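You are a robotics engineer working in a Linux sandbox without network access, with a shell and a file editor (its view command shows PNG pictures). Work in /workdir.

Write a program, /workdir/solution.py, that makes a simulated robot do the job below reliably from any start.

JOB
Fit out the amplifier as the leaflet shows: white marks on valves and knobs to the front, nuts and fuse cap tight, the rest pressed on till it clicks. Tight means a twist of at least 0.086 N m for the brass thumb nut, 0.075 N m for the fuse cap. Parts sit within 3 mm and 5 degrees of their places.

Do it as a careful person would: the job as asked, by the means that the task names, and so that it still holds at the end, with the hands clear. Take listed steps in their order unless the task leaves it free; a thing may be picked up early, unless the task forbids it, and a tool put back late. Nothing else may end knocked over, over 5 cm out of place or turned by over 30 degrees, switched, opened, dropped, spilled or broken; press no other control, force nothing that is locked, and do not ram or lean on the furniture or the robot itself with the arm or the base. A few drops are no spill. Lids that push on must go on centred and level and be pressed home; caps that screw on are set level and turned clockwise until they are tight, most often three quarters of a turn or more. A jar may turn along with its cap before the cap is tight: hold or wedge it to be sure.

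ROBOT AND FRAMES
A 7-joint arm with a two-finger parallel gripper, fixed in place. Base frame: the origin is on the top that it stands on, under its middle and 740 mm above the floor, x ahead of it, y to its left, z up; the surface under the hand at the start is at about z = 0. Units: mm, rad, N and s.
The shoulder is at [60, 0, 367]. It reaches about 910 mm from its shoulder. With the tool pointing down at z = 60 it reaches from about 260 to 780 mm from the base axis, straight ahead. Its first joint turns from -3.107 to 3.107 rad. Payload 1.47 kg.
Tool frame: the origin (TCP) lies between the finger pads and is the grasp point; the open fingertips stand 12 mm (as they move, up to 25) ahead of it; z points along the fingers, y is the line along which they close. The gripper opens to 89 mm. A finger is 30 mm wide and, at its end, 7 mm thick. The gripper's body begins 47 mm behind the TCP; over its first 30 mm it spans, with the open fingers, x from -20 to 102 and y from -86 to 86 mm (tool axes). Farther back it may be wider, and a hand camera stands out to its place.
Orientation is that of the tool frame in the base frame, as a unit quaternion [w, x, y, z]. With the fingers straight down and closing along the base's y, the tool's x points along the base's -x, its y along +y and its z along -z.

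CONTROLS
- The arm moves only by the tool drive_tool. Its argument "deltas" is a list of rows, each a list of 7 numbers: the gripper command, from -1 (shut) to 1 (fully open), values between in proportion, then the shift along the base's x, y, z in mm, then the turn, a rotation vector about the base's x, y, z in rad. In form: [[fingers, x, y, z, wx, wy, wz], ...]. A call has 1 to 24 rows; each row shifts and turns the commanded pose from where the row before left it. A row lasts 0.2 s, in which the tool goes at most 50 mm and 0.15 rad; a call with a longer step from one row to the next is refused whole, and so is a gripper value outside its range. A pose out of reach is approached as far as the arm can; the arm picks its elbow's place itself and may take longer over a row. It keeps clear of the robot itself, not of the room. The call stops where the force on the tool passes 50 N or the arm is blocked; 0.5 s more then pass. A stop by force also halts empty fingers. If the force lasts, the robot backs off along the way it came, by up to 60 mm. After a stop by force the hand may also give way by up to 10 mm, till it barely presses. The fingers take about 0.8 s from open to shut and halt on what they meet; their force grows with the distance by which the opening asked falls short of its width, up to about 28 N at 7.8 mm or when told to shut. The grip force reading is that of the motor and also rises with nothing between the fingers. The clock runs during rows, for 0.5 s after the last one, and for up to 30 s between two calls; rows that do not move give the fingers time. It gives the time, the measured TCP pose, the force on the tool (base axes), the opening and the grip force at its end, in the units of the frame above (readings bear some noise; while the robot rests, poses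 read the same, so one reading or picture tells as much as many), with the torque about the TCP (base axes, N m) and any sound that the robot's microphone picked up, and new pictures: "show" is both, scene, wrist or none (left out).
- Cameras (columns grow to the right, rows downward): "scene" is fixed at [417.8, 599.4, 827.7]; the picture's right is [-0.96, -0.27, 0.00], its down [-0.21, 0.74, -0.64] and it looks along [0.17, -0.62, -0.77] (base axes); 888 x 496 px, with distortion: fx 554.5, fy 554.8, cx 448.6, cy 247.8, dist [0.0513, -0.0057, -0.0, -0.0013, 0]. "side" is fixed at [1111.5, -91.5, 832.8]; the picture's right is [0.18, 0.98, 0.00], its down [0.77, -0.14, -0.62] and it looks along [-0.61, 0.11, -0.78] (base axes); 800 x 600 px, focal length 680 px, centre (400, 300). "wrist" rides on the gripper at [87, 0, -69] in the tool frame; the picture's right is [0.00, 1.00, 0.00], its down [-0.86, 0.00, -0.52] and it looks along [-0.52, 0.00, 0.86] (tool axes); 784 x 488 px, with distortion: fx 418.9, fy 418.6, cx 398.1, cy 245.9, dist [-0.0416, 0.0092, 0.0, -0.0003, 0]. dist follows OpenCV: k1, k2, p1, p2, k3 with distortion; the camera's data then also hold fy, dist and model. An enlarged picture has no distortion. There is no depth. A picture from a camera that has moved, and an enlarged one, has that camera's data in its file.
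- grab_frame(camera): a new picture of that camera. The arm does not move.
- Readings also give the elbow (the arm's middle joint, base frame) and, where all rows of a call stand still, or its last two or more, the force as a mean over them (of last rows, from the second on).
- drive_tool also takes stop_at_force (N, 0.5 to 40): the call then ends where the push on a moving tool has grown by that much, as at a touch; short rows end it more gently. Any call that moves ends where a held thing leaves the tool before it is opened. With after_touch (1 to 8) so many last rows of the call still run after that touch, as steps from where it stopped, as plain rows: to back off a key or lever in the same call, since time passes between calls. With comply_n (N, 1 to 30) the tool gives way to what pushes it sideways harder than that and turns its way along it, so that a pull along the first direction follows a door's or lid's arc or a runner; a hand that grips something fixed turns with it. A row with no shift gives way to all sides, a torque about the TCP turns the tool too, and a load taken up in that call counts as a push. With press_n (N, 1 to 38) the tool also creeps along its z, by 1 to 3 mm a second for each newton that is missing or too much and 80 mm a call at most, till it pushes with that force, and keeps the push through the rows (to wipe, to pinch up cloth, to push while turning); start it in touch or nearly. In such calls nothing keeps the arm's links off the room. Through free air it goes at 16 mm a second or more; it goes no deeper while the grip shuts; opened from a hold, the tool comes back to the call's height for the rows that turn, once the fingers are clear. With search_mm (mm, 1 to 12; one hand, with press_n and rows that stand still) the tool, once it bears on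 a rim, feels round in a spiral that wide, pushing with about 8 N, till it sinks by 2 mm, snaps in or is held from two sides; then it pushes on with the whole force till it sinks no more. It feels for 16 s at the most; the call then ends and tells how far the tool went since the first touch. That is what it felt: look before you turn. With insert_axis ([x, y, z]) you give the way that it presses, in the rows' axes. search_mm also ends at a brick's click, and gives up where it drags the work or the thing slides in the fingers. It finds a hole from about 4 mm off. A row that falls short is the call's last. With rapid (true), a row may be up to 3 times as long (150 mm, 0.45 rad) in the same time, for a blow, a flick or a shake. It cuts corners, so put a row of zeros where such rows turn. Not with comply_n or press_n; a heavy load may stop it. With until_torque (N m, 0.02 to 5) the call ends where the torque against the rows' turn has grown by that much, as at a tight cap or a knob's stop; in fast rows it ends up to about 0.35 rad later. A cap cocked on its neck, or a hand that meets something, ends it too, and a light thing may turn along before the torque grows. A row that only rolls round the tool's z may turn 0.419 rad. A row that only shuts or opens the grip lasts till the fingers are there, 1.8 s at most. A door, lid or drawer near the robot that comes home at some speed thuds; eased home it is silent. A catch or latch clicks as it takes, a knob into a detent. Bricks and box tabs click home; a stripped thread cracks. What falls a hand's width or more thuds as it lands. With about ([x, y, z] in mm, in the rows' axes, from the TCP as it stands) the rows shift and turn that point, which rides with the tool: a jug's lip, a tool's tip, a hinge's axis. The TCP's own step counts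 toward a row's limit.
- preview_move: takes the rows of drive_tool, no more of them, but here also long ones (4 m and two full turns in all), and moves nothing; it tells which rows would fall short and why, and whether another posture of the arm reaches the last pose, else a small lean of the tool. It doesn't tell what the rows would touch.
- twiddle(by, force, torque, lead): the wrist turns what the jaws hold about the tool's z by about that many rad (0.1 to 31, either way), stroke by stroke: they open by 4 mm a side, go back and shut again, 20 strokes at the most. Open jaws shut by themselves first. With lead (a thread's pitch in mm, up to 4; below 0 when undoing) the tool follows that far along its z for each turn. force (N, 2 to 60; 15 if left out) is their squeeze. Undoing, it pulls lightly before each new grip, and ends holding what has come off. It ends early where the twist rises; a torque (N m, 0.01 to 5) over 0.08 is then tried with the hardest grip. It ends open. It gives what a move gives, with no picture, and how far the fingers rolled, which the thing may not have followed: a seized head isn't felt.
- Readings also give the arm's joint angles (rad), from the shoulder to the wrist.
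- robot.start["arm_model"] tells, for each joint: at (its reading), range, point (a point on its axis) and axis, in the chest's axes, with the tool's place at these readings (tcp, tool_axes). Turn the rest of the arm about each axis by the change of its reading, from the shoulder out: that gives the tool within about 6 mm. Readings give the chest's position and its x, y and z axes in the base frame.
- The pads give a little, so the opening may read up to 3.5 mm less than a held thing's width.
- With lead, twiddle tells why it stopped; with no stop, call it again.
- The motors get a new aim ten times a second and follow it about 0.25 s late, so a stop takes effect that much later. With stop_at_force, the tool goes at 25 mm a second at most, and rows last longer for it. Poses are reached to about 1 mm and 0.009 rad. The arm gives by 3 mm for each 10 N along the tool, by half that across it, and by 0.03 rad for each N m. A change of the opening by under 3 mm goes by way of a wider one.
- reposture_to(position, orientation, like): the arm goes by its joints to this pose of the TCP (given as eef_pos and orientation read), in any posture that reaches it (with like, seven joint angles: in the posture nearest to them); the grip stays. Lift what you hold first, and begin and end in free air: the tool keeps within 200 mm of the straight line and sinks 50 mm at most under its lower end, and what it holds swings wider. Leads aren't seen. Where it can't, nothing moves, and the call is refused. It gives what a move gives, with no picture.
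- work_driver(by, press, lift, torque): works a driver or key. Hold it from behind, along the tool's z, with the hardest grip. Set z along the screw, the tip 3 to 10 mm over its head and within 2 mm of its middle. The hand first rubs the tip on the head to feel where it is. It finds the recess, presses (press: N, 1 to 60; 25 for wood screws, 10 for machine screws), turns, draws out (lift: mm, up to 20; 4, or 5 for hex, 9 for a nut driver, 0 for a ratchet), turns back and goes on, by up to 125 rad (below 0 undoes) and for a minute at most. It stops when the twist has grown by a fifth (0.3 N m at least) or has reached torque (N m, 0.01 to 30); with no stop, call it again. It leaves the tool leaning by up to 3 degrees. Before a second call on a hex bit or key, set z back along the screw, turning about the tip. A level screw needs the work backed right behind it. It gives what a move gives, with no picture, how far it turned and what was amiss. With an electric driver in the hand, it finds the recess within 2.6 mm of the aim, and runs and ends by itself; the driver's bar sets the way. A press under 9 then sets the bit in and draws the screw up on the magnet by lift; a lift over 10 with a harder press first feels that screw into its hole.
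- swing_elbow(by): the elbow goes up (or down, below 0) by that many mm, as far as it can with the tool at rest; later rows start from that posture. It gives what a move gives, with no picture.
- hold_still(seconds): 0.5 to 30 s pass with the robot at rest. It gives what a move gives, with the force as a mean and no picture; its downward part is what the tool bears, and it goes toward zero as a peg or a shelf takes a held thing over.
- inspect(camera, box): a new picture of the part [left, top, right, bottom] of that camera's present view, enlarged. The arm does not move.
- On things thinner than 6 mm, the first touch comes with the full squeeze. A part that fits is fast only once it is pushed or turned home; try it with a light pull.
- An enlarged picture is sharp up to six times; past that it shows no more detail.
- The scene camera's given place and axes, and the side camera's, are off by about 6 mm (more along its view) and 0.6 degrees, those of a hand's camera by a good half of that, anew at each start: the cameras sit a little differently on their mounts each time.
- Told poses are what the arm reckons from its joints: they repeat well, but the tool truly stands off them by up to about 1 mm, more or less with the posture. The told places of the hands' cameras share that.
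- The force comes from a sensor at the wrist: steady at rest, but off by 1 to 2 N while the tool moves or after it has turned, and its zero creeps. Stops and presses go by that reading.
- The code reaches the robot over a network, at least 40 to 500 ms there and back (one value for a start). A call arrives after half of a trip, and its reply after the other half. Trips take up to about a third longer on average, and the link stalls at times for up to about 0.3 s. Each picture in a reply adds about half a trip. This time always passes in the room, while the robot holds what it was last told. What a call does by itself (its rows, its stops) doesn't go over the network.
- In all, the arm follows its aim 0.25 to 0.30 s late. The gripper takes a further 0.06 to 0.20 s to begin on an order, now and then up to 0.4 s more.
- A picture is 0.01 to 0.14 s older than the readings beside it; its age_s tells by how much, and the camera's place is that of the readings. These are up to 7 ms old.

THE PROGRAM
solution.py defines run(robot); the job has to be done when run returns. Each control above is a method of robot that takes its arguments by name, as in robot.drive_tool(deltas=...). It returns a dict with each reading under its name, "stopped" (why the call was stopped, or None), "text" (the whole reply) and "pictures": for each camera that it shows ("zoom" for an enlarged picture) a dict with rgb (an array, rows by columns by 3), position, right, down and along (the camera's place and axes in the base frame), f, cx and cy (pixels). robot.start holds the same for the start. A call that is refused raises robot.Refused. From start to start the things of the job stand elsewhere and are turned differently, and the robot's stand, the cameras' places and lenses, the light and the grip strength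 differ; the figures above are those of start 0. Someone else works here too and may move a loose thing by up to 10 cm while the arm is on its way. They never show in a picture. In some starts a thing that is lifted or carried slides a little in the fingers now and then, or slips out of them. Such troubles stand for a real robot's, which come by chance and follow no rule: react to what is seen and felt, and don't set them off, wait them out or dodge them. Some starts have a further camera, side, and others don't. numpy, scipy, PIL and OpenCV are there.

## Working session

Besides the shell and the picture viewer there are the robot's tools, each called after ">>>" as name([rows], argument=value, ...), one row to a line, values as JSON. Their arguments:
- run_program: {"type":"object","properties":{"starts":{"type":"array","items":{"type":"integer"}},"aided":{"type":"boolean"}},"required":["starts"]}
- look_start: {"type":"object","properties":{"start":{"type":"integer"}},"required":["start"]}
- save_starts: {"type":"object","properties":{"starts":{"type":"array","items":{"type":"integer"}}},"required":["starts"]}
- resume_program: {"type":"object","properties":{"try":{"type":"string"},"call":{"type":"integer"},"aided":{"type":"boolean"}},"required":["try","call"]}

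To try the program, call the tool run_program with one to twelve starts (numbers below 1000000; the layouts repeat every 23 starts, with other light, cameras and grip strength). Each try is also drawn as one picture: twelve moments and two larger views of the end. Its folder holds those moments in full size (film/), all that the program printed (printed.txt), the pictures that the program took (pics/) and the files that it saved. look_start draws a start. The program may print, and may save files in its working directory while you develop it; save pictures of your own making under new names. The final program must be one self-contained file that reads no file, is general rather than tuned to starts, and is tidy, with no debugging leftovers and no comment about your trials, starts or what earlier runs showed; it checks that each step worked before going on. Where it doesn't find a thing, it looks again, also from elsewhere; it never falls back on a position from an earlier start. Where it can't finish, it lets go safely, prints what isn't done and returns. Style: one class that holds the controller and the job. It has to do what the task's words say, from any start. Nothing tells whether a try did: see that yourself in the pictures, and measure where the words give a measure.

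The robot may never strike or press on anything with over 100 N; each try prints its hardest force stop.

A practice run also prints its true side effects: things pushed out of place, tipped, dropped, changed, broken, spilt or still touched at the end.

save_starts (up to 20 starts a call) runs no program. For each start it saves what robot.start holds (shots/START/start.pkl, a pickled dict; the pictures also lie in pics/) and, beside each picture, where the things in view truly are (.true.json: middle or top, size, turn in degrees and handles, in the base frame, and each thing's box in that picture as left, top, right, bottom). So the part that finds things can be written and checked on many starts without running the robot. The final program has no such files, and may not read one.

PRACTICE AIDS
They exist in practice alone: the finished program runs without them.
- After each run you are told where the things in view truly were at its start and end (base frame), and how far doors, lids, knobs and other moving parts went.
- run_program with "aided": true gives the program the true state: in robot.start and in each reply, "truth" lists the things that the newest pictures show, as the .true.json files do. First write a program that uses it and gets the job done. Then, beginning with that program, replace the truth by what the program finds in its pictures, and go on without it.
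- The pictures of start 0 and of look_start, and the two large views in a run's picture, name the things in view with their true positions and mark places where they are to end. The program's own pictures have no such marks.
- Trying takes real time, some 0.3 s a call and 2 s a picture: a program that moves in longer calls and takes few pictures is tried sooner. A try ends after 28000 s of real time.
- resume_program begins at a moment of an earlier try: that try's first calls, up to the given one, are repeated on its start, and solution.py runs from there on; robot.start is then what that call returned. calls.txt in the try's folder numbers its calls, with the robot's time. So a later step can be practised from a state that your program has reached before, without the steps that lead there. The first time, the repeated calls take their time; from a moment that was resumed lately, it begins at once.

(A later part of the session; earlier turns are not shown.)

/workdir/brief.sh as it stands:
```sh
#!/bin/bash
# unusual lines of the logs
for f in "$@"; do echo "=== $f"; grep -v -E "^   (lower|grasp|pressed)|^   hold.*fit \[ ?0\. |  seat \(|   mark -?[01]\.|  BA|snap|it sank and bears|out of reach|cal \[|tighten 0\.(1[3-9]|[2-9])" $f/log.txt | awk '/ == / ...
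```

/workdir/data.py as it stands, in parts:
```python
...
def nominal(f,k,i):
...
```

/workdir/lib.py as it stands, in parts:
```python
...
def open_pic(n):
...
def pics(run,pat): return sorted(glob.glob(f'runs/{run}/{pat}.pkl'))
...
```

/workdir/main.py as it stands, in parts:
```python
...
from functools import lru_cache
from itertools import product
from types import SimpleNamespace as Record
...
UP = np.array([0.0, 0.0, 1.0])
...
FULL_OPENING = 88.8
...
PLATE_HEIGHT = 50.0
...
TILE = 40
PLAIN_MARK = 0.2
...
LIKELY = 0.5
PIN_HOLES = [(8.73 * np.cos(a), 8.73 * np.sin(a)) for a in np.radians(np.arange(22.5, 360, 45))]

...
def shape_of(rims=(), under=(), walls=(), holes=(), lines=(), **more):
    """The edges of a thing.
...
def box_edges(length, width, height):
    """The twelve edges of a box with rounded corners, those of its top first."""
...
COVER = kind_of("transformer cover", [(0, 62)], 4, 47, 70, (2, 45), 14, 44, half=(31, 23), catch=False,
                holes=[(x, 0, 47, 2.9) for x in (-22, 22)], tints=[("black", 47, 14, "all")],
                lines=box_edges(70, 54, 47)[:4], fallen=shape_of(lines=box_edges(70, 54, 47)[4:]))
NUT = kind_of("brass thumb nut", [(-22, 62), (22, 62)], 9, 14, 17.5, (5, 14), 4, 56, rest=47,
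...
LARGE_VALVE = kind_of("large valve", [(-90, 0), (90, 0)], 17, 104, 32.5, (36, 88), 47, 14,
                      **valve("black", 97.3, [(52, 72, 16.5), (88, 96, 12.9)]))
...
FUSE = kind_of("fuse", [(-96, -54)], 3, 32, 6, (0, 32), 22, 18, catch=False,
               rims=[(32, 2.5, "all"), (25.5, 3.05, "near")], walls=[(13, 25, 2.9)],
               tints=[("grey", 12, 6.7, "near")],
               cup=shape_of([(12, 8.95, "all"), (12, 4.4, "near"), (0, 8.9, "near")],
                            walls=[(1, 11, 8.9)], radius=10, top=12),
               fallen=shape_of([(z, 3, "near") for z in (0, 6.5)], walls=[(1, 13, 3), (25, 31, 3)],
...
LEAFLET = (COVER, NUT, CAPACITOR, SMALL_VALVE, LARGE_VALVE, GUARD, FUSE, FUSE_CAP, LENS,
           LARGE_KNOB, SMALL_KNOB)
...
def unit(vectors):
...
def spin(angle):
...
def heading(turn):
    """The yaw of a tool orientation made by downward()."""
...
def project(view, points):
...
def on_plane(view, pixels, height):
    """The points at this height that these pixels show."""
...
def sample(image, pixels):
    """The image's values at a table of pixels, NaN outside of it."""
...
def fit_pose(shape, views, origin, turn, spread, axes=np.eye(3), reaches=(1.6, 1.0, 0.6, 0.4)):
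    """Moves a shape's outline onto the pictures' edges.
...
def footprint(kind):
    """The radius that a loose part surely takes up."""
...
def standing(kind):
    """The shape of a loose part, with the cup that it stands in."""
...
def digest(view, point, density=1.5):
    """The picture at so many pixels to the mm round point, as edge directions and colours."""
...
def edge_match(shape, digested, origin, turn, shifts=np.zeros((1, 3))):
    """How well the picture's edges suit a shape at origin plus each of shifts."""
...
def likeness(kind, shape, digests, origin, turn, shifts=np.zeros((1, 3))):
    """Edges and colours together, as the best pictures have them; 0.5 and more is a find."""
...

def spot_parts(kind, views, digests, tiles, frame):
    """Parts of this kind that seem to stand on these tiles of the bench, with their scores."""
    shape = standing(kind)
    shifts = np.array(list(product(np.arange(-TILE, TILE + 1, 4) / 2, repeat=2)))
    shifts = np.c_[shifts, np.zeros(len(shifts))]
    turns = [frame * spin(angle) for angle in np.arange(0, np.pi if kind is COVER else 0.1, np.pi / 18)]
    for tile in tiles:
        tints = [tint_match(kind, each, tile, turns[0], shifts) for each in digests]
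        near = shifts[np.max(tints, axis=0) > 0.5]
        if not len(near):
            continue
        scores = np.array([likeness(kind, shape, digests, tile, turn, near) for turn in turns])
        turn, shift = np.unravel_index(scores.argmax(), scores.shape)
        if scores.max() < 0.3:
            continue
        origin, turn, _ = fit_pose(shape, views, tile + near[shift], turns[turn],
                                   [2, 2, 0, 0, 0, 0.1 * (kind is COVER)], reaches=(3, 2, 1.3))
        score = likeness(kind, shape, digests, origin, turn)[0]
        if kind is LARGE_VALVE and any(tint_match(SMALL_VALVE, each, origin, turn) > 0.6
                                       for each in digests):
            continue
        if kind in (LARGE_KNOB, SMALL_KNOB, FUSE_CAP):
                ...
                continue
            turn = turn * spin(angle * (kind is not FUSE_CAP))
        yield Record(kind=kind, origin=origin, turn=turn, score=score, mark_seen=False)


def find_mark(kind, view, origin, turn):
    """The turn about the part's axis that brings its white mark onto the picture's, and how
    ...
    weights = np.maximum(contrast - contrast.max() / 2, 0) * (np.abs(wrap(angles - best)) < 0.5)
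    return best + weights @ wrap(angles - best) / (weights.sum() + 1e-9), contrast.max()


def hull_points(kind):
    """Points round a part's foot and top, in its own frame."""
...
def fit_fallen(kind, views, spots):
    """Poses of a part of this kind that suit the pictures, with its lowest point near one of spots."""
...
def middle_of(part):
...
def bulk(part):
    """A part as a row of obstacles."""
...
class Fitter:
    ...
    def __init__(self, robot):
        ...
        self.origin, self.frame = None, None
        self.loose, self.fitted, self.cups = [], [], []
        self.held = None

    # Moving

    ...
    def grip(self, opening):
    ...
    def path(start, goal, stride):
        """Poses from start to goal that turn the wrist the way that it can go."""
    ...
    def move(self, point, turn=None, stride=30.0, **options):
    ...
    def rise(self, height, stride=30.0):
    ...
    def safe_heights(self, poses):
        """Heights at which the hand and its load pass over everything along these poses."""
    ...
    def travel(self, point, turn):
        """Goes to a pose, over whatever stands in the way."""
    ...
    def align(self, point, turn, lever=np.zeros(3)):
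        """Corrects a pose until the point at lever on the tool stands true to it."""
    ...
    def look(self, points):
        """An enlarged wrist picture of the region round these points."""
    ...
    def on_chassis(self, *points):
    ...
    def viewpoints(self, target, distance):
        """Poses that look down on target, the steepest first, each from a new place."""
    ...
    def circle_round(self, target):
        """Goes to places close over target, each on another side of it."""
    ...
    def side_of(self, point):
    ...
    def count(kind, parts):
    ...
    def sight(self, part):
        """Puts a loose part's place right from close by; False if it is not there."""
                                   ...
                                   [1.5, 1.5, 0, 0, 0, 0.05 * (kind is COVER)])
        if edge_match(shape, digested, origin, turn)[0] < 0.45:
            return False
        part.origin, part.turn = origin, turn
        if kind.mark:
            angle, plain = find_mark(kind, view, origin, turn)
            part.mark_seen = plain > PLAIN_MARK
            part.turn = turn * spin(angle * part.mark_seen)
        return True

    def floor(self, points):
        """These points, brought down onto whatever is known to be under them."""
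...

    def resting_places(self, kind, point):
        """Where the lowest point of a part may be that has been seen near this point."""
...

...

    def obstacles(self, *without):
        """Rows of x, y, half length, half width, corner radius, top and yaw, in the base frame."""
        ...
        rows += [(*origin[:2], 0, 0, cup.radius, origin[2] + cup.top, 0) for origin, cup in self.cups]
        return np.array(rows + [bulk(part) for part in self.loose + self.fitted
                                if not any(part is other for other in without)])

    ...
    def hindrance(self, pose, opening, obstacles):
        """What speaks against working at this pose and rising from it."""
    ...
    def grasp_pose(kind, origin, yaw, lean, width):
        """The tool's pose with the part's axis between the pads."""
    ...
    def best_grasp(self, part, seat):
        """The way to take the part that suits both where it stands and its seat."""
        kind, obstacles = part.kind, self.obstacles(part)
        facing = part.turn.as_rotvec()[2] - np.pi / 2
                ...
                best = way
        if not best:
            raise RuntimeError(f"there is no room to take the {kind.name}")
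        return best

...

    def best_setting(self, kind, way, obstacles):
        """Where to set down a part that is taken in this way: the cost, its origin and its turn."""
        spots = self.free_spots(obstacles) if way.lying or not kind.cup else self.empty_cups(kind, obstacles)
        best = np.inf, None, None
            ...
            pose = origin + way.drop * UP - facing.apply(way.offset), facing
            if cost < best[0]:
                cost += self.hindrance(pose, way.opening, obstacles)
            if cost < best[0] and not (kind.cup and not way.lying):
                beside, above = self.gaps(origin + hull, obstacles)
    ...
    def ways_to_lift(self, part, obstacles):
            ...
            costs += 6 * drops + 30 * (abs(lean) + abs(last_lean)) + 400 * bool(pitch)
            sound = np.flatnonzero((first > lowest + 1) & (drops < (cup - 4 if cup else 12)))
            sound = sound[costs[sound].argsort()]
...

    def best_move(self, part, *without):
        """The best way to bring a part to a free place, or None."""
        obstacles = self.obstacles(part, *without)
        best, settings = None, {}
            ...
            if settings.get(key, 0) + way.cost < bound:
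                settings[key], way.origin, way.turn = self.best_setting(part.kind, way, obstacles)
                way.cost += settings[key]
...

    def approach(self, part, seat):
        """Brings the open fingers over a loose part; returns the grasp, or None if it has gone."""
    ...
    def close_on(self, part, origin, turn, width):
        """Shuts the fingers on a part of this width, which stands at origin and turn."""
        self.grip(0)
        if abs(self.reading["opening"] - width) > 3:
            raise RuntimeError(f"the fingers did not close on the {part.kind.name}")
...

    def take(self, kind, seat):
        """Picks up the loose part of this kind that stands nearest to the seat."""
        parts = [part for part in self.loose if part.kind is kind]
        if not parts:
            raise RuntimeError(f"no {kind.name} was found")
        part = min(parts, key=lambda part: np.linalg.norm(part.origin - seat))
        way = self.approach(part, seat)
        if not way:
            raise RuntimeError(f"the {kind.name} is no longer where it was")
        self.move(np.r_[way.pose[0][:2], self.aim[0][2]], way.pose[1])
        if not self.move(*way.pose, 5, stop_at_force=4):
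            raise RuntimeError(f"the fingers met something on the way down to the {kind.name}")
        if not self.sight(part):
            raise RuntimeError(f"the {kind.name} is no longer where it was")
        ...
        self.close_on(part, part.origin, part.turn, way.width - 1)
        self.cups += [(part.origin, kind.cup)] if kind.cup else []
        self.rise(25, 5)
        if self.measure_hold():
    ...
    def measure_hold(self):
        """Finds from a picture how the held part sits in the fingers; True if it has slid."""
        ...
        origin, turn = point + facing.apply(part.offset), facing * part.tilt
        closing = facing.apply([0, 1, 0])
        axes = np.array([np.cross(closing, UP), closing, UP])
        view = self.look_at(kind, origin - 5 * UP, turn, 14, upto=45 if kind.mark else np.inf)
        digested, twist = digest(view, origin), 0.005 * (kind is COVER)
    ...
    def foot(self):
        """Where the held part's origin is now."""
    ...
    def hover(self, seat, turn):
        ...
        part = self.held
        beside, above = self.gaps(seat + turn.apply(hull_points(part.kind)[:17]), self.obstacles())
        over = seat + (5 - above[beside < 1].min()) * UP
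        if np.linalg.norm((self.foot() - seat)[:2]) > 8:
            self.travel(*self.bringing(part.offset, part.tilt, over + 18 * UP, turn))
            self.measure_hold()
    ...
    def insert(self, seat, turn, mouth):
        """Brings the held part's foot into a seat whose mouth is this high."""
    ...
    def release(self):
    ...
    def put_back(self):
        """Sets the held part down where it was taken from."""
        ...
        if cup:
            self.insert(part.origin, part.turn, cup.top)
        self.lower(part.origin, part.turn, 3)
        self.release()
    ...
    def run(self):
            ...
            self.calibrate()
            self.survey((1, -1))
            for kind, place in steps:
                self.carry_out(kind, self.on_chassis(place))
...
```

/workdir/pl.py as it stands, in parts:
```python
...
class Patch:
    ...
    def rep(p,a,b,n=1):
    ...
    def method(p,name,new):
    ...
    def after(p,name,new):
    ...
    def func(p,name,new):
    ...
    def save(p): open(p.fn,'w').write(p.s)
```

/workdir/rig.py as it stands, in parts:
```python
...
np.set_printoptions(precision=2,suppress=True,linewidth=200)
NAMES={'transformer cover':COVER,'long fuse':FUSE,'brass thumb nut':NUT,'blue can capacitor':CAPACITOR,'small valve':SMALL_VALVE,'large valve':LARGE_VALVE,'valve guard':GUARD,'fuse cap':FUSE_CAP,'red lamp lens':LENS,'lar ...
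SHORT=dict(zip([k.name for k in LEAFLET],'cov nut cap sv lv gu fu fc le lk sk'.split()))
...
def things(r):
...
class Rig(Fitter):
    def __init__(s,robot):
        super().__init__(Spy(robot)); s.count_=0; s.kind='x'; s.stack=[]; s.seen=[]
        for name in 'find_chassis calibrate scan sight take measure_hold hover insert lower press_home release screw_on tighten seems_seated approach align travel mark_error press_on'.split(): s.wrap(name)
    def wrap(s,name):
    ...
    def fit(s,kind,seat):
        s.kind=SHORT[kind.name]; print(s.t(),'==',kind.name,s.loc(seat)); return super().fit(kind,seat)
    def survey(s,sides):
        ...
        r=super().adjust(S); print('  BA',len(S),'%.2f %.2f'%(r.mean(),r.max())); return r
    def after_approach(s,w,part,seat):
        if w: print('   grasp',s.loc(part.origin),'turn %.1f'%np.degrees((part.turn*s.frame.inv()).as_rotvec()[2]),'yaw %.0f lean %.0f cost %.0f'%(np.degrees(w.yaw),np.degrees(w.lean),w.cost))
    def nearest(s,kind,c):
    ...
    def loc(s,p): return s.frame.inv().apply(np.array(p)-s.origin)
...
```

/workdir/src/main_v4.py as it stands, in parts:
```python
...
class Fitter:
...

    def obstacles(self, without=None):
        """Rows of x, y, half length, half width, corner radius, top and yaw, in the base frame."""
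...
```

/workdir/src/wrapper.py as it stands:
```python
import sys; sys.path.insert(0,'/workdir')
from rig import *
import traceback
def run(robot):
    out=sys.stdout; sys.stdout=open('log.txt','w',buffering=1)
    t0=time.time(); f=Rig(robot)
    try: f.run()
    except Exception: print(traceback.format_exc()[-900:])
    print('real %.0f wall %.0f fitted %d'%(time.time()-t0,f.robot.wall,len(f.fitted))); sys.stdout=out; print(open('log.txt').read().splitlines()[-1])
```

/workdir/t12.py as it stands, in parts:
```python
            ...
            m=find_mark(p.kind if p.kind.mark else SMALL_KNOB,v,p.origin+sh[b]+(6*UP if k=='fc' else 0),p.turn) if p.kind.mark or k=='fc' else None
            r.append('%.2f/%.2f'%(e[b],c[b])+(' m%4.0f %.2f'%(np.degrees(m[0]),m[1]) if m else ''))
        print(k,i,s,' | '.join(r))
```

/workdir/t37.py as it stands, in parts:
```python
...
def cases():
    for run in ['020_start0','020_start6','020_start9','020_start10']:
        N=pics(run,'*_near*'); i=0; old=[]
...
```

View /workdir/view/a.png

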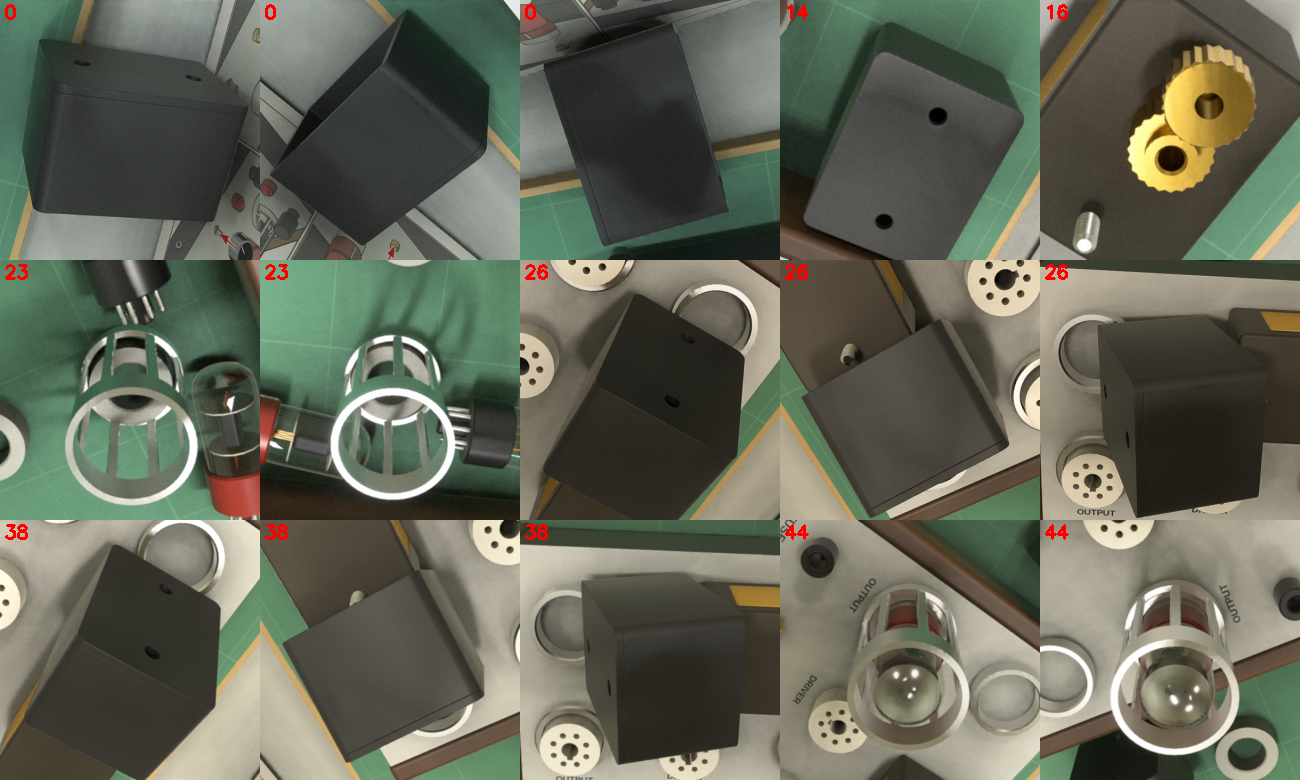

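```bash
cd /workdir && cp main.py src/main_v5a.py && python3 - <<'E'
from pl import *
p=Patch()
p.rep("from itertools import product","from itertools import islice, product")
p.rep("""                holes=[(x, 0, 47, 2.9) for x in (-22, 22)], tints=[("black", 47, 14, "all")],
                lines=box_edges(70, 54, 47)[:4], fallen=shape_of(lines=box_edges(70, 54, 47)[4:]))""",
"""                holes=STUD_HOLES, tints=[("black", 47, 14, "all")], lines=box_edges(70, 54, 47)[:4],
                fallen=shape_of(holes=3 * STUD_HOLES, lines=box_edges(70, 54, 47)[4:]))""")
p.rep("PIN_HOLES = ","STUD_HOLES = [(x, 0, 47, 2.9) for x in (-22, 22)]\nPIN_HOLES = ")
p.rep("yield Record(kind=kind, origin=origin, turn=turn, score=score, mark_seen=False)\n\n\ndef find_mark","yield Record(kind=kind, origin=origin, turn=turn, score=score, stands=True, mark_seen=False)\n\n\ndef find_mark")
p.rep("""                yield Record(kind=kind, origin=origin, turn=turn, score=score, mark_seen=False)
""","""                yield Record(kind=kind, origin=origin, turn=turn, stands=False, mark_seen=False,
                             score=score + 0.015 * turn.apply(UP)[2])
""")
p.func('upright','''
def silhouette(view, parts, margin):
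    """Which pixels of the picture these parts cover, with a margin round them."""
    mask = np.zeros(view.rgb.shape[:2], np.uint8)
    for part in parts:
        points = hull_points(part.kind)
        points = part.origin + part.turn.apply(points + margin * unit(points - points.mean(axis=0)))
        cv2.fillConvexPoly(mask, cv2.convexHull(project(view, points).astype(np.int32)), 1)
    return mask > 0


def new_patches(kind, before, view, height, known):
    """Masks of the largest patches of the kind's colour that are new and not parts that are known."""
    pixels = np.dstack(np.meshgrid(*map(np.arange, view.rgb.shape[1::-1])))
    old = sample(before.smooth, project(before, on_plane(view, pixels, height)))
    low, high = (limit(np.nan_to_num(old, nan=far), np.ones((5, 5)))
                 for limit, far in ((cv2.erode, 0), (cv2.dilate, 255)))
    new = ((view.smooth < 0.8 * low - 8) | (view.smooth > 1.15 * high + 8)).any(axis=2)
    colour = kind.tints[0][0]
    new &= digest(view, view.position + 1000 * view.axes[2]).colours[colour] > 0
    new &= ~silhouette(view, [part for part in known if part.kind is not COVER or colour == "black"], 6)
    scale = view.f / (view.position[2] - height)
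    window = (int(scale * kind.height * 0.8) | 1,) * 2
    for _ in range(2):
        _, _, _, peak = cv2.minMaxLoc(cv2.GaussianBlur(new.astype("f4"), window, 0))
        patch = new & (np.linalg.norm(pixels - peak, axis=2) < 0.7 * window[0])
        if patch.sum() > 0.3 * kind.height * kind.radius * scale ** 2 / (1 + bool(kind.cup)):
            yield patch
        new &= ~patch
''')
p.rep("self.loose, self.fitted, self.cups = [], [], []\n","self.loose, self.fitted, self.cups = [], [], []\n        self.first_views = []\n")
p.method('scan','''
    def overlook(self, side, first):
        """Pictures of one side of the chassis, or of its middle, from three viewpoints."""
        middle = self.on_chassis([side * 260, -10, -PLATE_HEIGHT])
        corners = middle + self.frame.apply(list(product((-200, 200), (-170, 170), [0])))
        views = []
        self.opening = FULL_OPENING
        for pose in (list(self.viewpoints(middle, 380 if side else 420)) * 3)[first:first + 3]:
            self.travel(*pose)
            views.append(self.look(corners))
            if len(self.first_views) < 9:
                self.first_views.append(Record(pose=pose, corners=corners, view=views[-1]))
        return views, middle

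    def scan(self, side, first):
        """What seems to stand on this side of the chassis."""
        views, middle = self.overlook(side, first)
        digests = [digest(view, middle) for view in views]
        steps = np.arange(-520, 521, TILE)
        tiles = np.array(list(product(steps, steps, [-PLATE_HEIGHT])))
        x, y, _ = self.frame.inv().apply(tiles).T
        beside = (side * x > -TILE / 2) & (side * x < 470) & (np.abs(y + 15) < 200)
        tiles = self.origin + tiles[beside & ((np.abs(x) > 115) | (np.abs(y - 8) > 80))]
        return [part for kind in LEAFLET if self.count(kind, self.fitted) < len(kind.seats)
                for part in spot_parts(kind, views, digests, tiles, self.frame)]
''')
p.method('survey','''
    def missing(self):
        return [kind for kind in LEAFLET if self.count(kind, self.loose + self.fitted) < len(kind.seats)]

    def accept(self, found):
        """Takes the likeliest of these finds for the loose parts."""
        self.loose = []
        for part in sorted(found, key=lambda part: -part.score):
            free = all(np.linalg.norm(part.origin - other.origin) > footprint(part.kind)
                       + footprint(other.kind) - 2 for other in self.loose)
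            if free and part.kind in self.missing() and part.score > LIKELY:
                self.loose.append(part)
                self.note_cup(part)

    def note_cup(self, part):
        if part.kind.cup:
            self.cups = [(origin, cup) for origin, cup in self.cups
                         if np.linalg.norm(origin - part.origin) > 15] + [(part.origin, part.kind.cup)]

    def survey(self, sides):
        """Finds the parts that are still loose; looks from elsewhere while any is missing."""
        found = [part for part in self.loose if part.stands and self.side_of(part.origin) not in sides]
        for first in (0, 3, 6):
            for side in sides:
                found += self.scan(side, first)
            self.accept(found)
            if self.touched:
                self.search()
            if not self.missing():
                return
            sides = (1, -1)
''')
p.rep("        self.held = None\n\n    # Moving","        self.held, self.touched = None, False\n\n    # Moving")
p.rep("""        self.grip(0)
        if abs(self.reading["opening"] - width) > 3:""","""        self.touched = True
        self.grip(0)
        if abs(self.reading["opening"] - width) > 3:""")
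p.rep("""        part.origin, part.turn = origin, turn
        if kind.mark:""","""        part.origin, part.turn = origin, turn
        self.note_cup(part)
        if kind.mark:""")
p.rep("        self.cups += [(part.origin, kind.cup)] if kind.cup else []\n","")
p.after('resting_places','''
    def behind(self, view, patch, height):
        """The point, at this height over whatever is under it, that a patch of the picture shows."""
        pixel = np.argwhere(patch).mean(axis=0)[::-1]
        ray = np.array([on_plane(view, pixel, z) for z in self.origin[2] + np.arange(80, -70, -2)])
        return ray[np.argmax(ray[:, 2] < self.floor(ray)[:, 2] + height)]

    def identify(self, kind, point, view, patch):
        """How a part of this kind lies at the point that a patch of the picture shows, or None."""
        box = point + (24 + 0.55 * kind.height) * np.vstack([np.eye(3), -np.eye(3)])
        views = [self.look(box) for _ in islice(self.circle_round(point), 3)]
        parts = [part for part in fit_fallen(kind, views, self.resting_places(kind, point))
                 if part.score > 0.4 and silhouette(view, [part], 3)[patch].mean() > 0.55] if views else []
        return max(parts, key=lambda part: part.score, default=None)

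    def search(self):
        """Looks for missing parts wherever the bench has changed since the first look at it."""
        tried, here = [], self.aim[0]
        for first in sorted(self.first_views, key=lambda each: np.linalg.norm(each.corners.mean(axis=0) - here)):
            if not self.missing():
                return
            self.opening = FULL_OPENING
            self.travel(*first.pose)
            view = self.look(first.corners)
            for kind in self.missing():
                for patch in new_patches(kind, first.view, view, self.origin[2] - 30, self.loose + self.fitted):
                    point = self.behind(view, patch, kind.radius + min(kind.half))
                    if kind in self.missing() and not any(
                            kind is other and np.linalg.norm(point - spot) < 8 for other, spot in tried):
                        tried.append((kind, point))
                        self.loose += filter(None, [self.identify(kind, point, view, patch)])
''')
p.rep("""        \"\"\"The way to take the part that suits both where it stands and its seat.\"\"\"
""","""        \"\"\"The way to take the part that suits both where it stands and its seat, or None.\"\"\"
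        if not part.stands:
            return None
""")
p.rep("""        if not best:
            raise RuntimeError(f"there is no room to take the {kind.name}")
        return best""","        return best")
p.rep("""    def best_setting(self, kind, way, obstacles):
        \"\"\"Where to set down a part that is taken in this way: the cost, its origin and its turn.\"\"\"
""","""    def best_setting(self, part, way, obstacles):
        \"\"\"Where to set down a part that is taken in this way: the cost, its origin and its turn.\"\"\"
        kind = part.kind
""")
p.rep("self.best_setting(part.kind, way, obstacles)","self.best_setting(part, way, obstacles)")
p.rep("""            if cost < best[0]:
                cost += self.hindrance(pose, way.opening, obstacles)
""","""            if part.mark_seen or kind is COVER and not way.lying:
                cost += 10 * (turn * self.frame.inv()).magnitude()
            if cost < best[0]:
                cost += self.hindrance(pose, way.opening, obstacles)
""")
p.rep("(drops < (cup - 4 if cup else 12))","(drops < (cup - 6 if cup else 12))")
p.rep("""    def best_move(self, part, *without):
        \"\"\"The best way to bring a part to a free place, or None.\"\"\"
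        obstacles = self.obstacles(part, *without)""","""    def best_move(self, part):
        \"\"\"The best way to bring a part to a free place, or None.\"\"\"
        obstacles = self.obstacles(part)""")
p.rep("def obstacles(self, *without):","def obstacles(self, without=None):")
p.rep("""        return np.array(rows + [bulk(part) for part in self.loose + self.fitted
                                if not any(part is other for other in without)])""","""        return np.array(rows + [bulk(part) for part in self.loose + self.fitted if part is not without])""")
p.after('best_move','''
    def frees(self, part, seat, other, way):
        """Whether moving the other part in this way brings the part nearer to being taken."""
        if other is part and not part.stands:
            return True
        before = other.origin, other.turn
        other.origin, other.turn = way.origin, way.turn
        free = not way.lying and (self.best_grasp(part, seat) or other is not part and self.best_move(part))
        other.origin, other.turn = before
        return bool(free)
''')
p.method('approach','''
    def descend(self, pose, part):
        if not self.move(*pose, 5, stop_at_force=4) and self.aim[0][2] > pose[0][2] + 1.5:
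            raise RuntimeError(f"the fingers met something on the way down to the {part.kind.name}")

    def shift(self, part, way):
        """Carries a part, however it lies, to the free place that way names."""
        point, facing = way.pose
        self.opening = way.opening
        self.travel(np.r_[point[:2], self.safe_heights([way.pose])[0]], facing)
        if part.stands:
            planned = part.origin
            self.sight(part)
            point = point + part.origin - planned
        self.align(np.r_[point[:2], self.aim[0][2]], facing)
        if part.kind is FUSE and not part.stands:
            self.move(point - 5 * UP, facing, 3, stop_at_force=3)
            self.rise(1)
        else:
            self.descend((point, facing), part)
            self.align(point, facing)
        self.close_on(part, part.origin, part.turn, way.width - 1)
        if not self.move(self.aim[0] + 25 * UP, stride=5, stop_at_force=14):
            self.release()
            raise RuntimeError(f"the {part.kind.name} does not come free")
        part.origin, part.turn, part.stands = way.origin, way.turn, not way.lying
        self.put_back()
        self.move(np.r_[self.aim[0][:2], self.safe_heights([self.aim])[0]], stride=8)
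        if way.lying:
            self.loose.pop()
            self.search()

    def make_room(self, part, seat):
        """Stands the part up where the hand can take it, or moves a neighbour out of the way."""
        def distance(other):
            return np.linalg.norm((middle_of(other) - middle_of(part))[:2])

        near = [other for other in self.loose if distance(other) < 130]
        for other in sorted(near, key=lambda other: distance(other) + 130 * (other.stands and bool(other.kind.cup))):
            way = self.best_move(other)
            if way and self.frees(part, seat, other, way):
                return self.shift(other, way)
        raise RuntimeError(f"there is no room to take the {part.kind.name}")

    def approach(self, kind, seat):
        """Brings the open fingers over a loose part of this kind; returns the part and the grasp."""
        for _ in range(10):
            parts = [part for part in self.loose if part.kind is kind]
            if not parts:
                raise RuntimeError(f"no {kind.name} was found")
            part = min(parts, key=lambda part: (part.stands, np.linalg.norm(part.origin - seat)))
            way, planned = self.best_grasp(part, seat), part.turn
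            if not way:
                self.make_room(part, seat)
                continue
            self.opening = way.opening
            self.travel(way.pose[0] + kind.lift * UP, way.pose[1])
            self.sight(part)
            turned = (part.turn * planned.inv()).as_rotvec()[2]
            if not kind.mark or part.mark_seen and abs(turned) < 0.2:
                way.pose = self.grasp_pose(kind, part.origin, way.yaw + turned, way.lean, way.width)
                return part, way
            if not part.mark_seen:
                part.turn = spin(2.0) * part.turn
        raise RuntimeError(f"the {kind.name} could not be got at")
''')
p.method('take','''
    def take(self, kind, seat):
        """Picks up the loose part of this kind that stands nearest to the seat."""
        part, way = self.approach(kind, seat)
        self.move(np.r_[way.pose[0][:2], self.aim[0][2]], way.pose[1])
        self.descend(way.pose, part)
        self.sight(part)
        self.align(*self.grasp_pose(kind, part.origin, heading(way.pose[1]), way.lean, way.width))
        self.close_on(part, part.origin, part.turn, way.width - 1)
        self.rise(25, 5)
        if self.measure_hold():
            raise RuntimeError(f"the {kind.name} slid in the fingers")
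''')
p.rep("""        \"\"\"Puts a loose part's place right from close by; False if it is not there.\"\"\"""","""        \"\"\"Puts a loose part's place right from close by.\"\"\"""")
p.rep("""        if edge_match(shape, digested, origin, turn)[0] < 0.45:
            return False
""","""        if edge_match(shape, digested, origin, turn)[0] < 0.45:
            raise RuntimeError(f"the {kind.name} is no longer where it was")
""")
p.rep("""            part.turn = turn * spin(angle * part.mark_seen)
        return True
""","""            part.turn = turn * spin(angle * part.mark_seen)
""")
p.rep("""        closing = facing.apply([0, 1, 0])
        axes = np.array([np.cross(closing, UP), closing, UP])
""","""        if turn.apply(UP)[2] < 0.9:
            return False
        closing = facing.apply([0, 1, 0])
        axes = np.array([np.cross(closing, UP), closing, UP])
""")
p.rep("""        if kind.mark:
            angle, plain = find_mark(kind, view, origin, turn)
            turn = turn * spin(angle * (plain > PLAIN_MARK))""","""        if part.mark_seen:
            angle, plain = find_mark(kind, view, origin, turn)
            turn = turn * spin(angle * (plain > PLAIN_MARK))""")
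p.rep("hull_points(part.kind)[:17]), self.obstacles())","hull_points(part.kind)), self.obstacles())")
p.rep("""        if cup:
            self.insert(part.origin, part.turn, cup.top)""","""        if cup and part.stands:
            self.insert(part.origin, part.turn, cup.top)""")
p.rep("""        \"\"\"Sets the held part down where it was taken from.\"\"\"""","""        \"\"\"Sets the held part down at its place among the loose parts.\"\"\"""")
p.rep("""            self.survey((1, -1))
            for kind""","""            self.overlook(0, 0)
            self.survey((1, -1))
            for kind""")
p.save()
s=open('rig.py').read()
s=s.replace("""    def after_approach(s,w,part,seat):
        if w: print(""","""    def after_identify(s,r,kind,point,view,patch): 
        print(s.t(),'identify',SHORT[kind.name],s.loc(point),patch.sum(),r and (s.loc(middle_of(r)),'axis',s.frame.inv().apply(r.turn.apply(UP)),'%.2f'%r.score),s.told(kind,point))
    def told(s,kind,point):
        t=s.nearest(kind,point); return t and ('true',s.loc(t['centre']),t.get('tilt'))
    def shift(s,part,w):
        l=lambda R:np.degrees(np.arccos(-R.apply(UP)[2]))
        print(s.t(),'shift',SHORT[part.kind.name],s.loc(middle_of(part)),'yaw %.0f lean %.0f -> %.0f'%(np.degrees(heading(w.pose[1])),l(w.pose[1]),np.degrees(w.last_lean)),'to',s.loc(w.origin),'lying',w.lying,'drop %.0f cost %.0f'%(w.drop,w.cost),'off',w.offset); super().shift(part,w)
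    def after_approach(s,r,kind,seat):
        part,w=r
        if w: print(""")
s=s.replace("mark_error press_on'","mark_error press_on identify search shift put_back'").replace("s.count_=0;","s.count_=0; s.debug=0,0;")
s=s.replace("        s.kind=SHORT[kind.name]; print(s.t(),'==',kind.name","        s.kind=SHORT[kind.name]; print(s.t(),'==',kind.name")
open('rig.py','w').write(s)
E
python3 -c "import rig" && cp src/wrapper.py solution.py; cat exp.py | head -40
```

```text
from rig import *
def go(robot):
    f=Dropper(robot); rng=np.random.default_rng(int(abs(robot.start['pictures']['scene']['position'][0])*1000)%100000)
    f.read_mount(); f.find_chassis(); f.calibrate(); f.survey((1,-1))
    extra=[]
    for kind in LEAFLET:
        for x,y in kind.seats:
            seat=f.on_chassis([x,y,kind.rest]); f.kind=SHORT[kind.name]; print(f.t(),'==',kind.name)
            try:
                f.take(kind,seat); f.drop=rng.uniform(.15,1.05); f.hover(seat); print('not dropped'); f.release()
            except RuntimeError as e:
                print(e)
                if 'slipped' not in str(e):
                    if f.held: f.release()
                    f.hold_on(); continue
            P=f.pose()[0]; f.opening=FULL_OPENING
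            mid=np.r_[P[:2],f.origin[2]-25]; corners=mid+np.array(list(product((-110,110),(-110,110),[0])))
            T={}
            try:
                f.stack.append('wide')
                for pose in list(f.viewpoints(mid,330))[:3]:
                    f.travel(*pose); f.look(corners)
                    for t in things(f.robot.last):
                        c=np.array(t['centre'])
                        if NAMES.get(t['name']) is kind and all(np.linalg.norm((c-p.origin)[:2])>6 for p in f.loose+f.fitted if p.kind is kind): T[tuple(c)]=t
                f.stack.pop()
                if not T: print('   NOT SEEN'); continue
                t=list(T.values())[-1]; c=np.array(t['centre']); print('   LANDED',f.loc(c),'tilt',t.get('tilt'),'yaw',t['yaw'],len(T),'from drop %.0f'%np.linalg.norm((c-P)[:2]))
                f.fitted.append(Record(kind=kind,origin=c-UP*kind.height/2,turn=f.frame))
                f.stack.append('near'); r=max(kind.height/2,kind.radius+kind.half[0])+16
                n=0
                for yaw in bearing(c)+np.array([0,2.1,-2.1,1.2,-1.2]):
                    pose=f.vantage(c,yaw,.15,200+kind.height*.6)
                    if reachable(*pose) and n<3:
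                        n+=1; f.travel(*pose); f.look(c+r*level(np.arange(8)*np.pi/4))
                f.stack.pop()
            except RuntimeError as e: print(e); f.stack=[]; f.hold_on()
```

```bash
cd /workdir && python3 - <<'E'
from pl import *
p=Patch()
p.rep("self.close_on(part, part.origin, part.turn, way.width - 1)\n        if not self.move(self.aim[0] + 25","self.close_on(part, part.origin, facing * way.tilt, way.width - 1)\n        if not self.move(self.aim[0] + 25")
p.rep("        part.origin, part.turn, part.stands = way.origin, way.turn, not way.lying\n","        part.origin, part.turn = way.origin, way.turn\n        part.stands, part.mark_seen = not way.lying, False\n")
p.rep("""        if np.linalg.norm((self.foot() - seat)[:2]) > 8:
            self.travel(*self.bringing""","""        twist = (self.pose()[1] * part.tilt * turn.inv()).magnitude()
        if np.linalg.norm((self.foot() - seat)[:2]) > 8 or twist > 0.3:
            self.travel(*self.bringing""")
p.save()
E
cat > t40.py <<'E'
from lib import *
# fuse cup: full or empty
for run in ['020_start0','020_start6','020_start9','020_start10']:
    for n in pics(run,'*_wide*')[::3]+pics(run,'*_near*'):
        c,f,v=open_pic(n); o=nominal(f,'fu',0).origin; u=project(v,o)
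        if not(60<u[0]<720 and 60<u[1]<430): continue
        T=[t for t in things(c) if t['name']=='long fuse' and np.linalg.norm((t['centre']-o)[:2])<8]
        d=digest(v,o); sh=np.array(list(product(range(-5,6),range(-5,6),[0]))); S=standing(FUSE)
        sc=edge_match(S,d,o,f.frame,sh); o2,t2,_=fit_pose(S,[v],o+sh[sc.argmax()],f.frame,[1.5,1.5,0,0,0,0])
        if 'near' in n or not T: print(n[9:-4],bool(T),'all %.2f own %.2f like %.2f'%(edge_match(S,d,o2,t2)[0],edge_match(FUSE,d,o2,t2)[0],likeness(FUSE,S,[d],o2,t2)[0]))
for n in sorted(glob.glob('runs/02[45]*/*fu_sight.pkl')):
    c,f,v=open_pic(n); o=nominal(f,'fu',0).origin; d=digest(v,o); S=standing(FUSE); sc=edge_match(S,d,o,f.frame,sh); o2,t2,_=fit_pose(S,[v],o+sh[sc.argmax()],f.frame,[1.5,1.5,0,0,0,0])
    print('%.2f/%.2f'%(edge_match(S,d,o2,t2)[0],edge_match(FUSE,d,o2,t2)[0]),end=' ')
E
OMP_NUM_THREADS=1 python3 t40.py | tail -32
```

```text
start0/106_fu_wide False all 0.56 own -0.10 like 0.56
start0/115_fc_wide False all 0.63 own 0.04 like 0.63
start0/124_le_wide False all 0.60 own 0.01 like 0.60
start0/118_fc_near False all 0.51 own -0.16 like 0.51
start0/120_fc_near False all 0.51 own -0.16 like 0.51
start0/127_le_near False all 0.56 own -0.10 like 0.56
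start0/129_le_near False all 0.57 own -0.12 like 0.57
start6/105_gu_near True all 0.58 own 0.35 like 0.58
start6/106_gu_near True all 0.54 own 0.35 like 0.54
start9/089_fu_wide False all 0.57 own -0.07 like 0.57
start9/098_fc_wide False all 0.59 own -0.01 like 0.59
start9/107_le_wide False all 0.58 own -0.03 like 0.58
start9/075_gu_near True all 0.67 own 0.46 like 0.67
start9/101_fc_near False all 0.61 own -0.05 like 0.61
start9/102_fc_near False all 0.56 own -0.11 like 0.56
start9/103_fc_near False all 0.52 own -0.13 like 0.52
start9/111_le_near False all 0.57 own -0.08 like 0.57
start9/112_le_near False all 0.37 own -0.13 like 0.37
start10/101_fu_wide False all 0.54 own -0.11 like 0.54
start10/111_le_wide False all 0.61 own 0.00 like 0.61
start10/046_sv_near True all 0.60 own 0.32 like 0.60
start10/067_lv_near True all 0.60 own 0.32 like 0.60
start10/069_lv_near True all 0.55 own 0.33 like 0.55
start10/088_gu_near True all 0.60 own 0.35 like 0.60
start10/105_fu_near False all 0.49 own -0.15 like 0.49
0.60/0.29 0.54/0.36 0.59/0.28 0.56/0.42 0.57/0.37 0.46/0.37 0.59/0.29 0.57/0.42 0.47/0.40 0.47/0.37 0.59/0.32 0.57/0.47 0.60/0.28 0.57/0.44 0.56/0.30 0.55/0.39 
```

```bash
cd /workdir && cat > t41.py <<'E'
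from lib import *
sh=np.array(list(product(range(-5,6),range(-5,6),[0]))); S=standing(FUSE)
for run in sorted(glob.glob('runs/02[45]*')):
    V=[]
    for n in sorted(glob.glob(run+'/*_x_scan.pkl'))[3:6]:
        c,f,v=open_pic(n); V.append(v)
    o=nominal(f,'fu',0).origin; D=[digest(v,o) for v in V]; sc=sum(edge_match(S,d,o,f.frame,sh) for d in D)
    o2,t2,_=fit_pose(S,V,o+sh[sc.argmax()],f.frame,[2,2,0,0,0,0],reaches=(3,2,1.3))
    print(run,np.array([edge_match(FUSE,d,o2,t2)[0] for d in D]),likeness(FUSE,S,D,o2,t2))
E
OMP_NUM_THREADS=1 python3 t41.py | tail -32
```

```text
runs/024_start11 [0.21 0.23 0.22] [0.65]
runs/024_start12 [0.23 0.27 0.27] [0.64]
runs/024_start14 [0.26 0.22 0.26] [0.66]
runs/024_start15 [0.18 0.25 0.21] [0.65]
runs/024_start16 [0.27 0.21 0.35] [0.66]
runs/024_start19 [0.21 0.25 0.25] [0.67]
runs/024_start21 [0.23 0.28 0.31] [0.67]
runs/024_start8 [0.24 0.28 0.3 ] [0.66]Traceback (most recent call last):
  File "/workdir/t41.py", line 8, in <module>
    o2,t2,_=fit_pose(S,V,o+sh[sc.argmax()],f.frame,[2,2,0,0,0,0],reaches=(3,2,1.3))
                              ^^^^^^^^^
AttributeError: 'int' object has no attribute 'argmax'
```

```bash
cd /workdir && python3 - <<'E'
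from pl import *
p=Patch()
p.rep("""        if edge_match(shape, digested, origin, turn)[0] < 0.45:
            raise""","""        if edge_match(shape, digested, origin, turn)[0] < 0.38 or is_bare(kind, [digested], origin, turn):
            raise""")
p.rep("""        if kind is LARGE_VALVE and any(tint_match""","""        if is_bare(kind, digests, origin, turn):
            continue
        if kind is LARGE_VALVE and any(tint_match""")
p.rep("def spot_parts(","""def is_bare(kind, digests, origin, turn):
    \"\"\"Whether the pictures show nothing of the part itself, as at an empty cup.\"\"\"
    return all(edge_match(kind, digested, origin, turn)[0] < 0.14 for digested in digests)


def spot_parts(""")
p.save()
s=open('rig.py').read()
s+='''
class Tester(Dropper):
    """practice only: drops chosen parts once"""
    plan={}
    def hover(s,seat,turn):
        k=SHORT[s.held.kind.name]
        if k in s.plan and 'put_back' not in s.stack: s.drop=s.plan.pop(k)
        return super().hover(seat,turn)
'''
open('rig.py','w').write(s)
E
cat > src/dropwrap.py <<'E'
import sys; sys.path.insert(0,'/workdir')
from rig import *
import traceback
def run(robot):
    out=sys.stdout; sys.stdout=open('log.txt','w',buffering=1)
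    t0=time.time(); f=Tester(robot); rng=np.random.default_rng(int(abs(robot.start['pictures']['scene']['position'][0])*1000)%100000)
    f.plan={k:rng.uniform(.1,1.0) for k in rng.choice(list(KEYS),N,replace=False)}; print(f.plan)
    try: f.run()
    except Exception: print(traceback.format_exc()[-1200:])
    print('real %.0f wall %.0f fitted %d'%(time.time()-t0,f.robot.wall,len(f.fitted))); sys.stdout=out; print(open('log.txt').read().splitlines()[-1])
KEYS='cov nut cap sv lv gu fu fc le lk sk'.split(); N=6
E
cp src/dropwrap.py solution.py
```

```text
(no output)
```

>>> run_program(starts=[1], aided=true)

```text
start 1: the program ran to its end; ended at 940 s after 524 calls; force stops 0; side effects: none; picture: runs/027_start1/film.png
truly, at the start (base frame, mm): transformer cover middle [583.0, -215.0, 36.0], turned 138.0 degrees; long fuse middle [711.0, -74.0, 28.0], turned 135.0 degrees; brass thumb nut middle [640.0, -279.0, 19.0], turned 135.0 degrees; blue can capacitor middle [297.0, 64.0, 36.0], turned 135.0 degrees; small valve middle [636.0, -148.0, 53.0], turned 170.0 degrees; large valve middle [687.0, -199.0, 64.0], turned 114.0 degrees; valve guard middle [750.0, -254.0, 50.0], turned 135.0 degrees; brass thumb nut middle [679.0, -318.0, 19.0], turned 135.0 degrees; blue can capacitor middle [244.0, 117.0, 36.0], turned 135.0 degrees; small valve middle [368.0, 120.0, 53.0], turned 85.0 degrees; large valve middle [317.0, 171.0, 64.0], turned 165.0 degrees; valve guard middle [262.0, 233.0, 50.0], turned 135.0 degrees; fuse cap middle [757.0, -120.0, 24.0], turned 135.0 degrees; red lamp lens middle [803.0, -166.0, 20.0], turned 135.0 degrees; large volume knob middle [435.0, 202.0, 22.0], turned 175.0 degrees; small input knob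 middle [382.0, 255.0, 21.0], turned 110.0 degrees
truly, at the end (base frame, mm): transformer cover middle [458.0, -60.0, 86.0], turned 135.0 degrees; long fuse middle [711.0, -74.0, 28.0], turned 135.0 degrees; brass thumb nut middle [472.0, -75.0, 116.0], turned -142.0 degrees; blue can capacitor middle [393.0, 4.0, 86.0], turned 87.0 degrees; small valve middle [636.0, -148.0, 53.0], turned 170.0 degrees; large valve middle [687.0, -199.0, 64.0], turned 114.0 degrees; valve guard middle [750.0, -254.0, 50.0], turned 135.0 degrees; brass thumb nut middle [441.0, -44.0, 116.0], turned -148.0 degrees; blue can capacitor middle [520.0, -123.0, 86.0], turned 15.0 degrees; small valve middle [368.0, 120.0, 53.0], turned 85.0 degrees; large valve middle [317.0, 171.0, 64.0], turned 165.0 degrees; valve guard middle [262.0, 233.0, 50.0], turned 135.0 degrees; fuse cap middle [757.0, -120.0, 24.0], turned 135.0 degrees; red lamp lens middle [803.0, -166.0, 20.0], turned 135.0 degrees; large volume knob middle [435.0, 202.0, 22.0], turned 175.0 degrees; small input knob middle [382.0, 255.0, 21.0], turned 110.0 degrees
real 1366 wall 50 fitted 5
```

```bash
cd /workdir; W=190 ./brief.sh runs/027_start1
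```

```text
=== runs/027_start1
{np.str_('lk'): 0.9805503048233187, np.str_('cap'): 0.7203848773198396, np.str_('lv'): 0.37305902712993977, np.str_('gu'): 0.9809500908302944, np.str_('sv'): 0.6486294734764968, np.str_('fc'
[40 t71] survey (1, -1) nut(-285,88 0.84) cap(200,88 0.81) nut(-340,88 0.80) cap(275,88 0.80) le(-320,-107 0.79) fc(-255,-107 0.79) lk(200,-107 0.78) lv(-262,-2 0.76) gu(-345,-7 0.72) sk(275
[40 t71] == transformer cover [-0. 62.  0.]
   !! ELSEWHERE [42 t83] ['take', 'approach', 'sight'] {'name': 'transformer cover', 'centre': [584.0, -246.0, 36.0], 'yaw': 135.0, 'tilt': 0, 'foot_top_z': [12.0, 59.0]} [-222.13  104.01  -
Trouble: the transformer cover is no longer where it was.
   TROUBLE at [-200.35   81.1    29.54] 1.65 times; it has an f, cx and cy of its own
[50 t96] survey (np.float64(-1.0),) nut(-285,88 0.84) nut(-340,88 0.81) cap(200,88 0.81) fc(-255,-107 0.80) cap(275,88 0.80) le(-320,-107 0.79) lk(200,-107 0.78) lv(-262,-2 0.75) gu(-345,-7 
[76 t146] == brass thumb nut [-22.  62.  47.]
[152 t284]   tighten 0.012
[167 t302]   tighten 0.013
[193 t338] == brass thumb nut [22. 62. 47.]
[270 t480]   tighten 0.007
[285 t499]   tighten 0.020
[301 t522] == capacitor [-90.  62.   0.]
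      # 313 t 541.7 heard: thud
   DROP capacitor at [-62.15  64.72  83.41]
Trouble: the capacitor slipped out of the fingers.
   TROUBLE at [-61.55  63.31 164.44] time: 544.7 | eef_pos: [499.2, -103.7, 225.3] | orientation:
   !! ELSEWHERE [319 t552] ['scan'] {'name': 'blue can capacitor', 'centre': [473.0, -172.0, 27.0], 'yaw': -53.0, 'tilt': 89, 'foot_top_z': [9.0, 45.0]} [-91.3  130.14 -33.86]
[330 t575] identify cap [-85.88 141.04 -48.  ] 1572 (array([-90.77, 130.61, -29.53]), 'axis', array([0.11, 0.93, 0.36]), '0.58') ('true', array([-91.3 , 130.14, -33.86]), 89)
[330 t575] survey (np.float64(-1.0),) cap(275,88 0.80) fc(-255,-107 0.79) le(-320,-107 0.79) lk(200,-107 0.78) lv(-262,-2 0.78) sk(275,-107 0.72) gu(-345,-7 0.71) gu(345,-7 0.70) lv(262,-2 0
[330 t575] == capacitor [-90.  62.   0.]
[330 t575] shift cap [-90.77 130.61 -29.53] yaw 38 lean 0 -> 21 to [ 333.03 -126.97  -35.01] lying True drop 0 cost 453 off [22.12  0.   25.59]
   !! ELSEWHERE [350 t619] ['take', 'approach', 'shift', 'search'] {'name': 'blue can capacitor', 'centre': [338.0, 309.0, 27.0], 'yaw': -90.0, 'tilt': 90, 'foot_top_z': [9.0, 45.0]} [ 344.2
[358 t637] identify cap [ 348.36 -110.82  -36.  ] 2294 (array([ 344.63, -114.64,  -34.29]), 'axis', array([-0.71, -0.7 ,  0.02]), '0.64') ('true', array([ 344.21, -114.63,  -33.86]), 90)
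[358 t637] shift cap [ 344.63 -114.64  -34.29] yaw -0 lean 23 -> 66 to [ 350. -110.  -50.] lying False drop 0 cost 69 off [-21.63   0.    27.7 ]
Trouble: the arm was held up on its way.
   TROUBLE at [310.86  -2.9   98.24] time: 693.6 | eef_pos: [282.6, 206.4, 159.1] | orientation: 
Trouble: the arm was held up on its way.
   TROUBLE at [265.46 -51.25 198.94] time: 700.5 | eef_pos: [348.9, 208.5, 259.8] | orientation: 
Trouble: the arm was held up on its way.
   TROUBLE at [258.38 -60.44 244.44] time: 706.2 | eef_pos: [360.4, 210.0, 305.3] | orientation: 
[402 t720] survey (np.float64(1.0),) cap(275,88 0.82) cap(350,-110 0.80) fc(-255,-107 0.79) le(-320,-107 0.79) lk(200,-107 0.78) lv(-262,-2 0.78) gu(-345,-7 0.71) gu(345,-7 0.71) sk(275,-107
[456 t810] == small valve [-31.  -0.   0.]
Trouble: the arm was held up on its way.
   TROUBLE at [-185.6    -0.44   90.04] time: 814.3 | eef_pos: [632.0, -146.3, 150.9] | orientation:
[467 t828] survey (np.float64(-1.0),) fc(-255,-107 0.80) le(-320,-107 0.79) lk(200,-107 0.78) lv(-262,-2 0.74) gu(-345,-7 0.72) gu(345,-7 0.71) sk(275,-107 0.70) lv(262,-2 0.70) sv(-190,-2 0
[467 t828] == small valve [-31.  -0.   0.]
Trouble: the arm was held up on its way.
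   TROUBLE at [-187.5    -2.34   80.74] time: 835.8 | eef_pos: [634.7, -146.3, 141.6] | orientation:
[479 t849] survey (np.float64(-1.0),) fc(-255,-107 0.79) le(-320,-107 0.79) lk(200,-107 0.78) lv(-262,-2 0.75) gu(-345,-7 0.73) gu(345,-7 0.71) sk(275,-107 0.70) lv(262,-2 0.70) sv(-190,-2 0
[479 t849] == small valve [-31.  -0.   0.]
Trouble: the arm was held up on its way.
   TROUBLE at [-187.58   -3.26   83.74] time: 855.7 | eef_pos: [635.4, -145.7, 144.6] | orientation:
[489 t868] survey (np.float64(-1.0),) fc(-255,-107 0.80) le(-320,-107 0.79) lk(200,-107 0.78) lv(-262,-2 0.75) gu(-345,-7 0.73) gu(345,-7 0.71) sk(275,-107 0.70) lv(262,-2 0.70) sv(-190,-2 0
[489 t868] == small valve [-31.  -0.   0.]
Trouble: the arm was held up on its way.
   TROUBLE at [-188.64   -3.19   84.84] time: 875.5 | eef_pos: [636.1, -146.5, 145.7] | orientation:
[499 t889] survey (np.float64(-1.0),) fc(-255,-107 0.80) le(-320,-107 0.78) lk(200,-107 0.78) lv(-262,-2 0.75) gu(-345,-7 0.73) gu(345,-7 0.71) sk(275,-107 0.70) lv(262,-2 0.70) sv(-190,-2 0
[499 t889] == small valve [-31.  -0.   0.]
Trouble: the arm was held up on its way.
   TROUBLE at [-187.65   -3.05   83.44] time: 895.4 | eef_pos: [635.3, -145.9, 144.3] | orientation:
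[509 t908] survey (np.float64(-1.0),) fc(-255,-107 0.79) le(-320,-107 0.78) lk(200,-107 0.78) lv(-262,-2 0.75) gu(-345,-7 0.72) gu(345,-7 0.71) sk(275,-107 0.70) lv(262,-2 0.70) sv(-190,-2 0
[509 t908] == small valve [-31.  -0.   0.]
Trouble: the arm was held up on its way.
   TROUBLE at [-187.01   -3.26   83.54] time: 914.4 | eef_pos: [635.0, -145.3, 144.4] | orientation:
[520 t929] survey (np.float64(-1.0),) fc(-255,-107 0.79) le(-320,-107 0.79) lk(200,-107 0.78) lv(-262,-2 0.75) gu(-345,-7 0.72) gu(345,-7 0.71) sk(275,-107 0.70) lv(262,-2 0.70) sv(-190,-2 0
[520 t929] == small valve [-31.  -0.   0.]
Trouble: the arm was held up on its way.
Stopped: the small valve could not be fitted.
Not done: small valve, small valve, large valve, large valve, valve guard, valve guard, fuse, fuse cap, lamp lens, large knob, small knob
real 1366 wall 50 fitted 5
```

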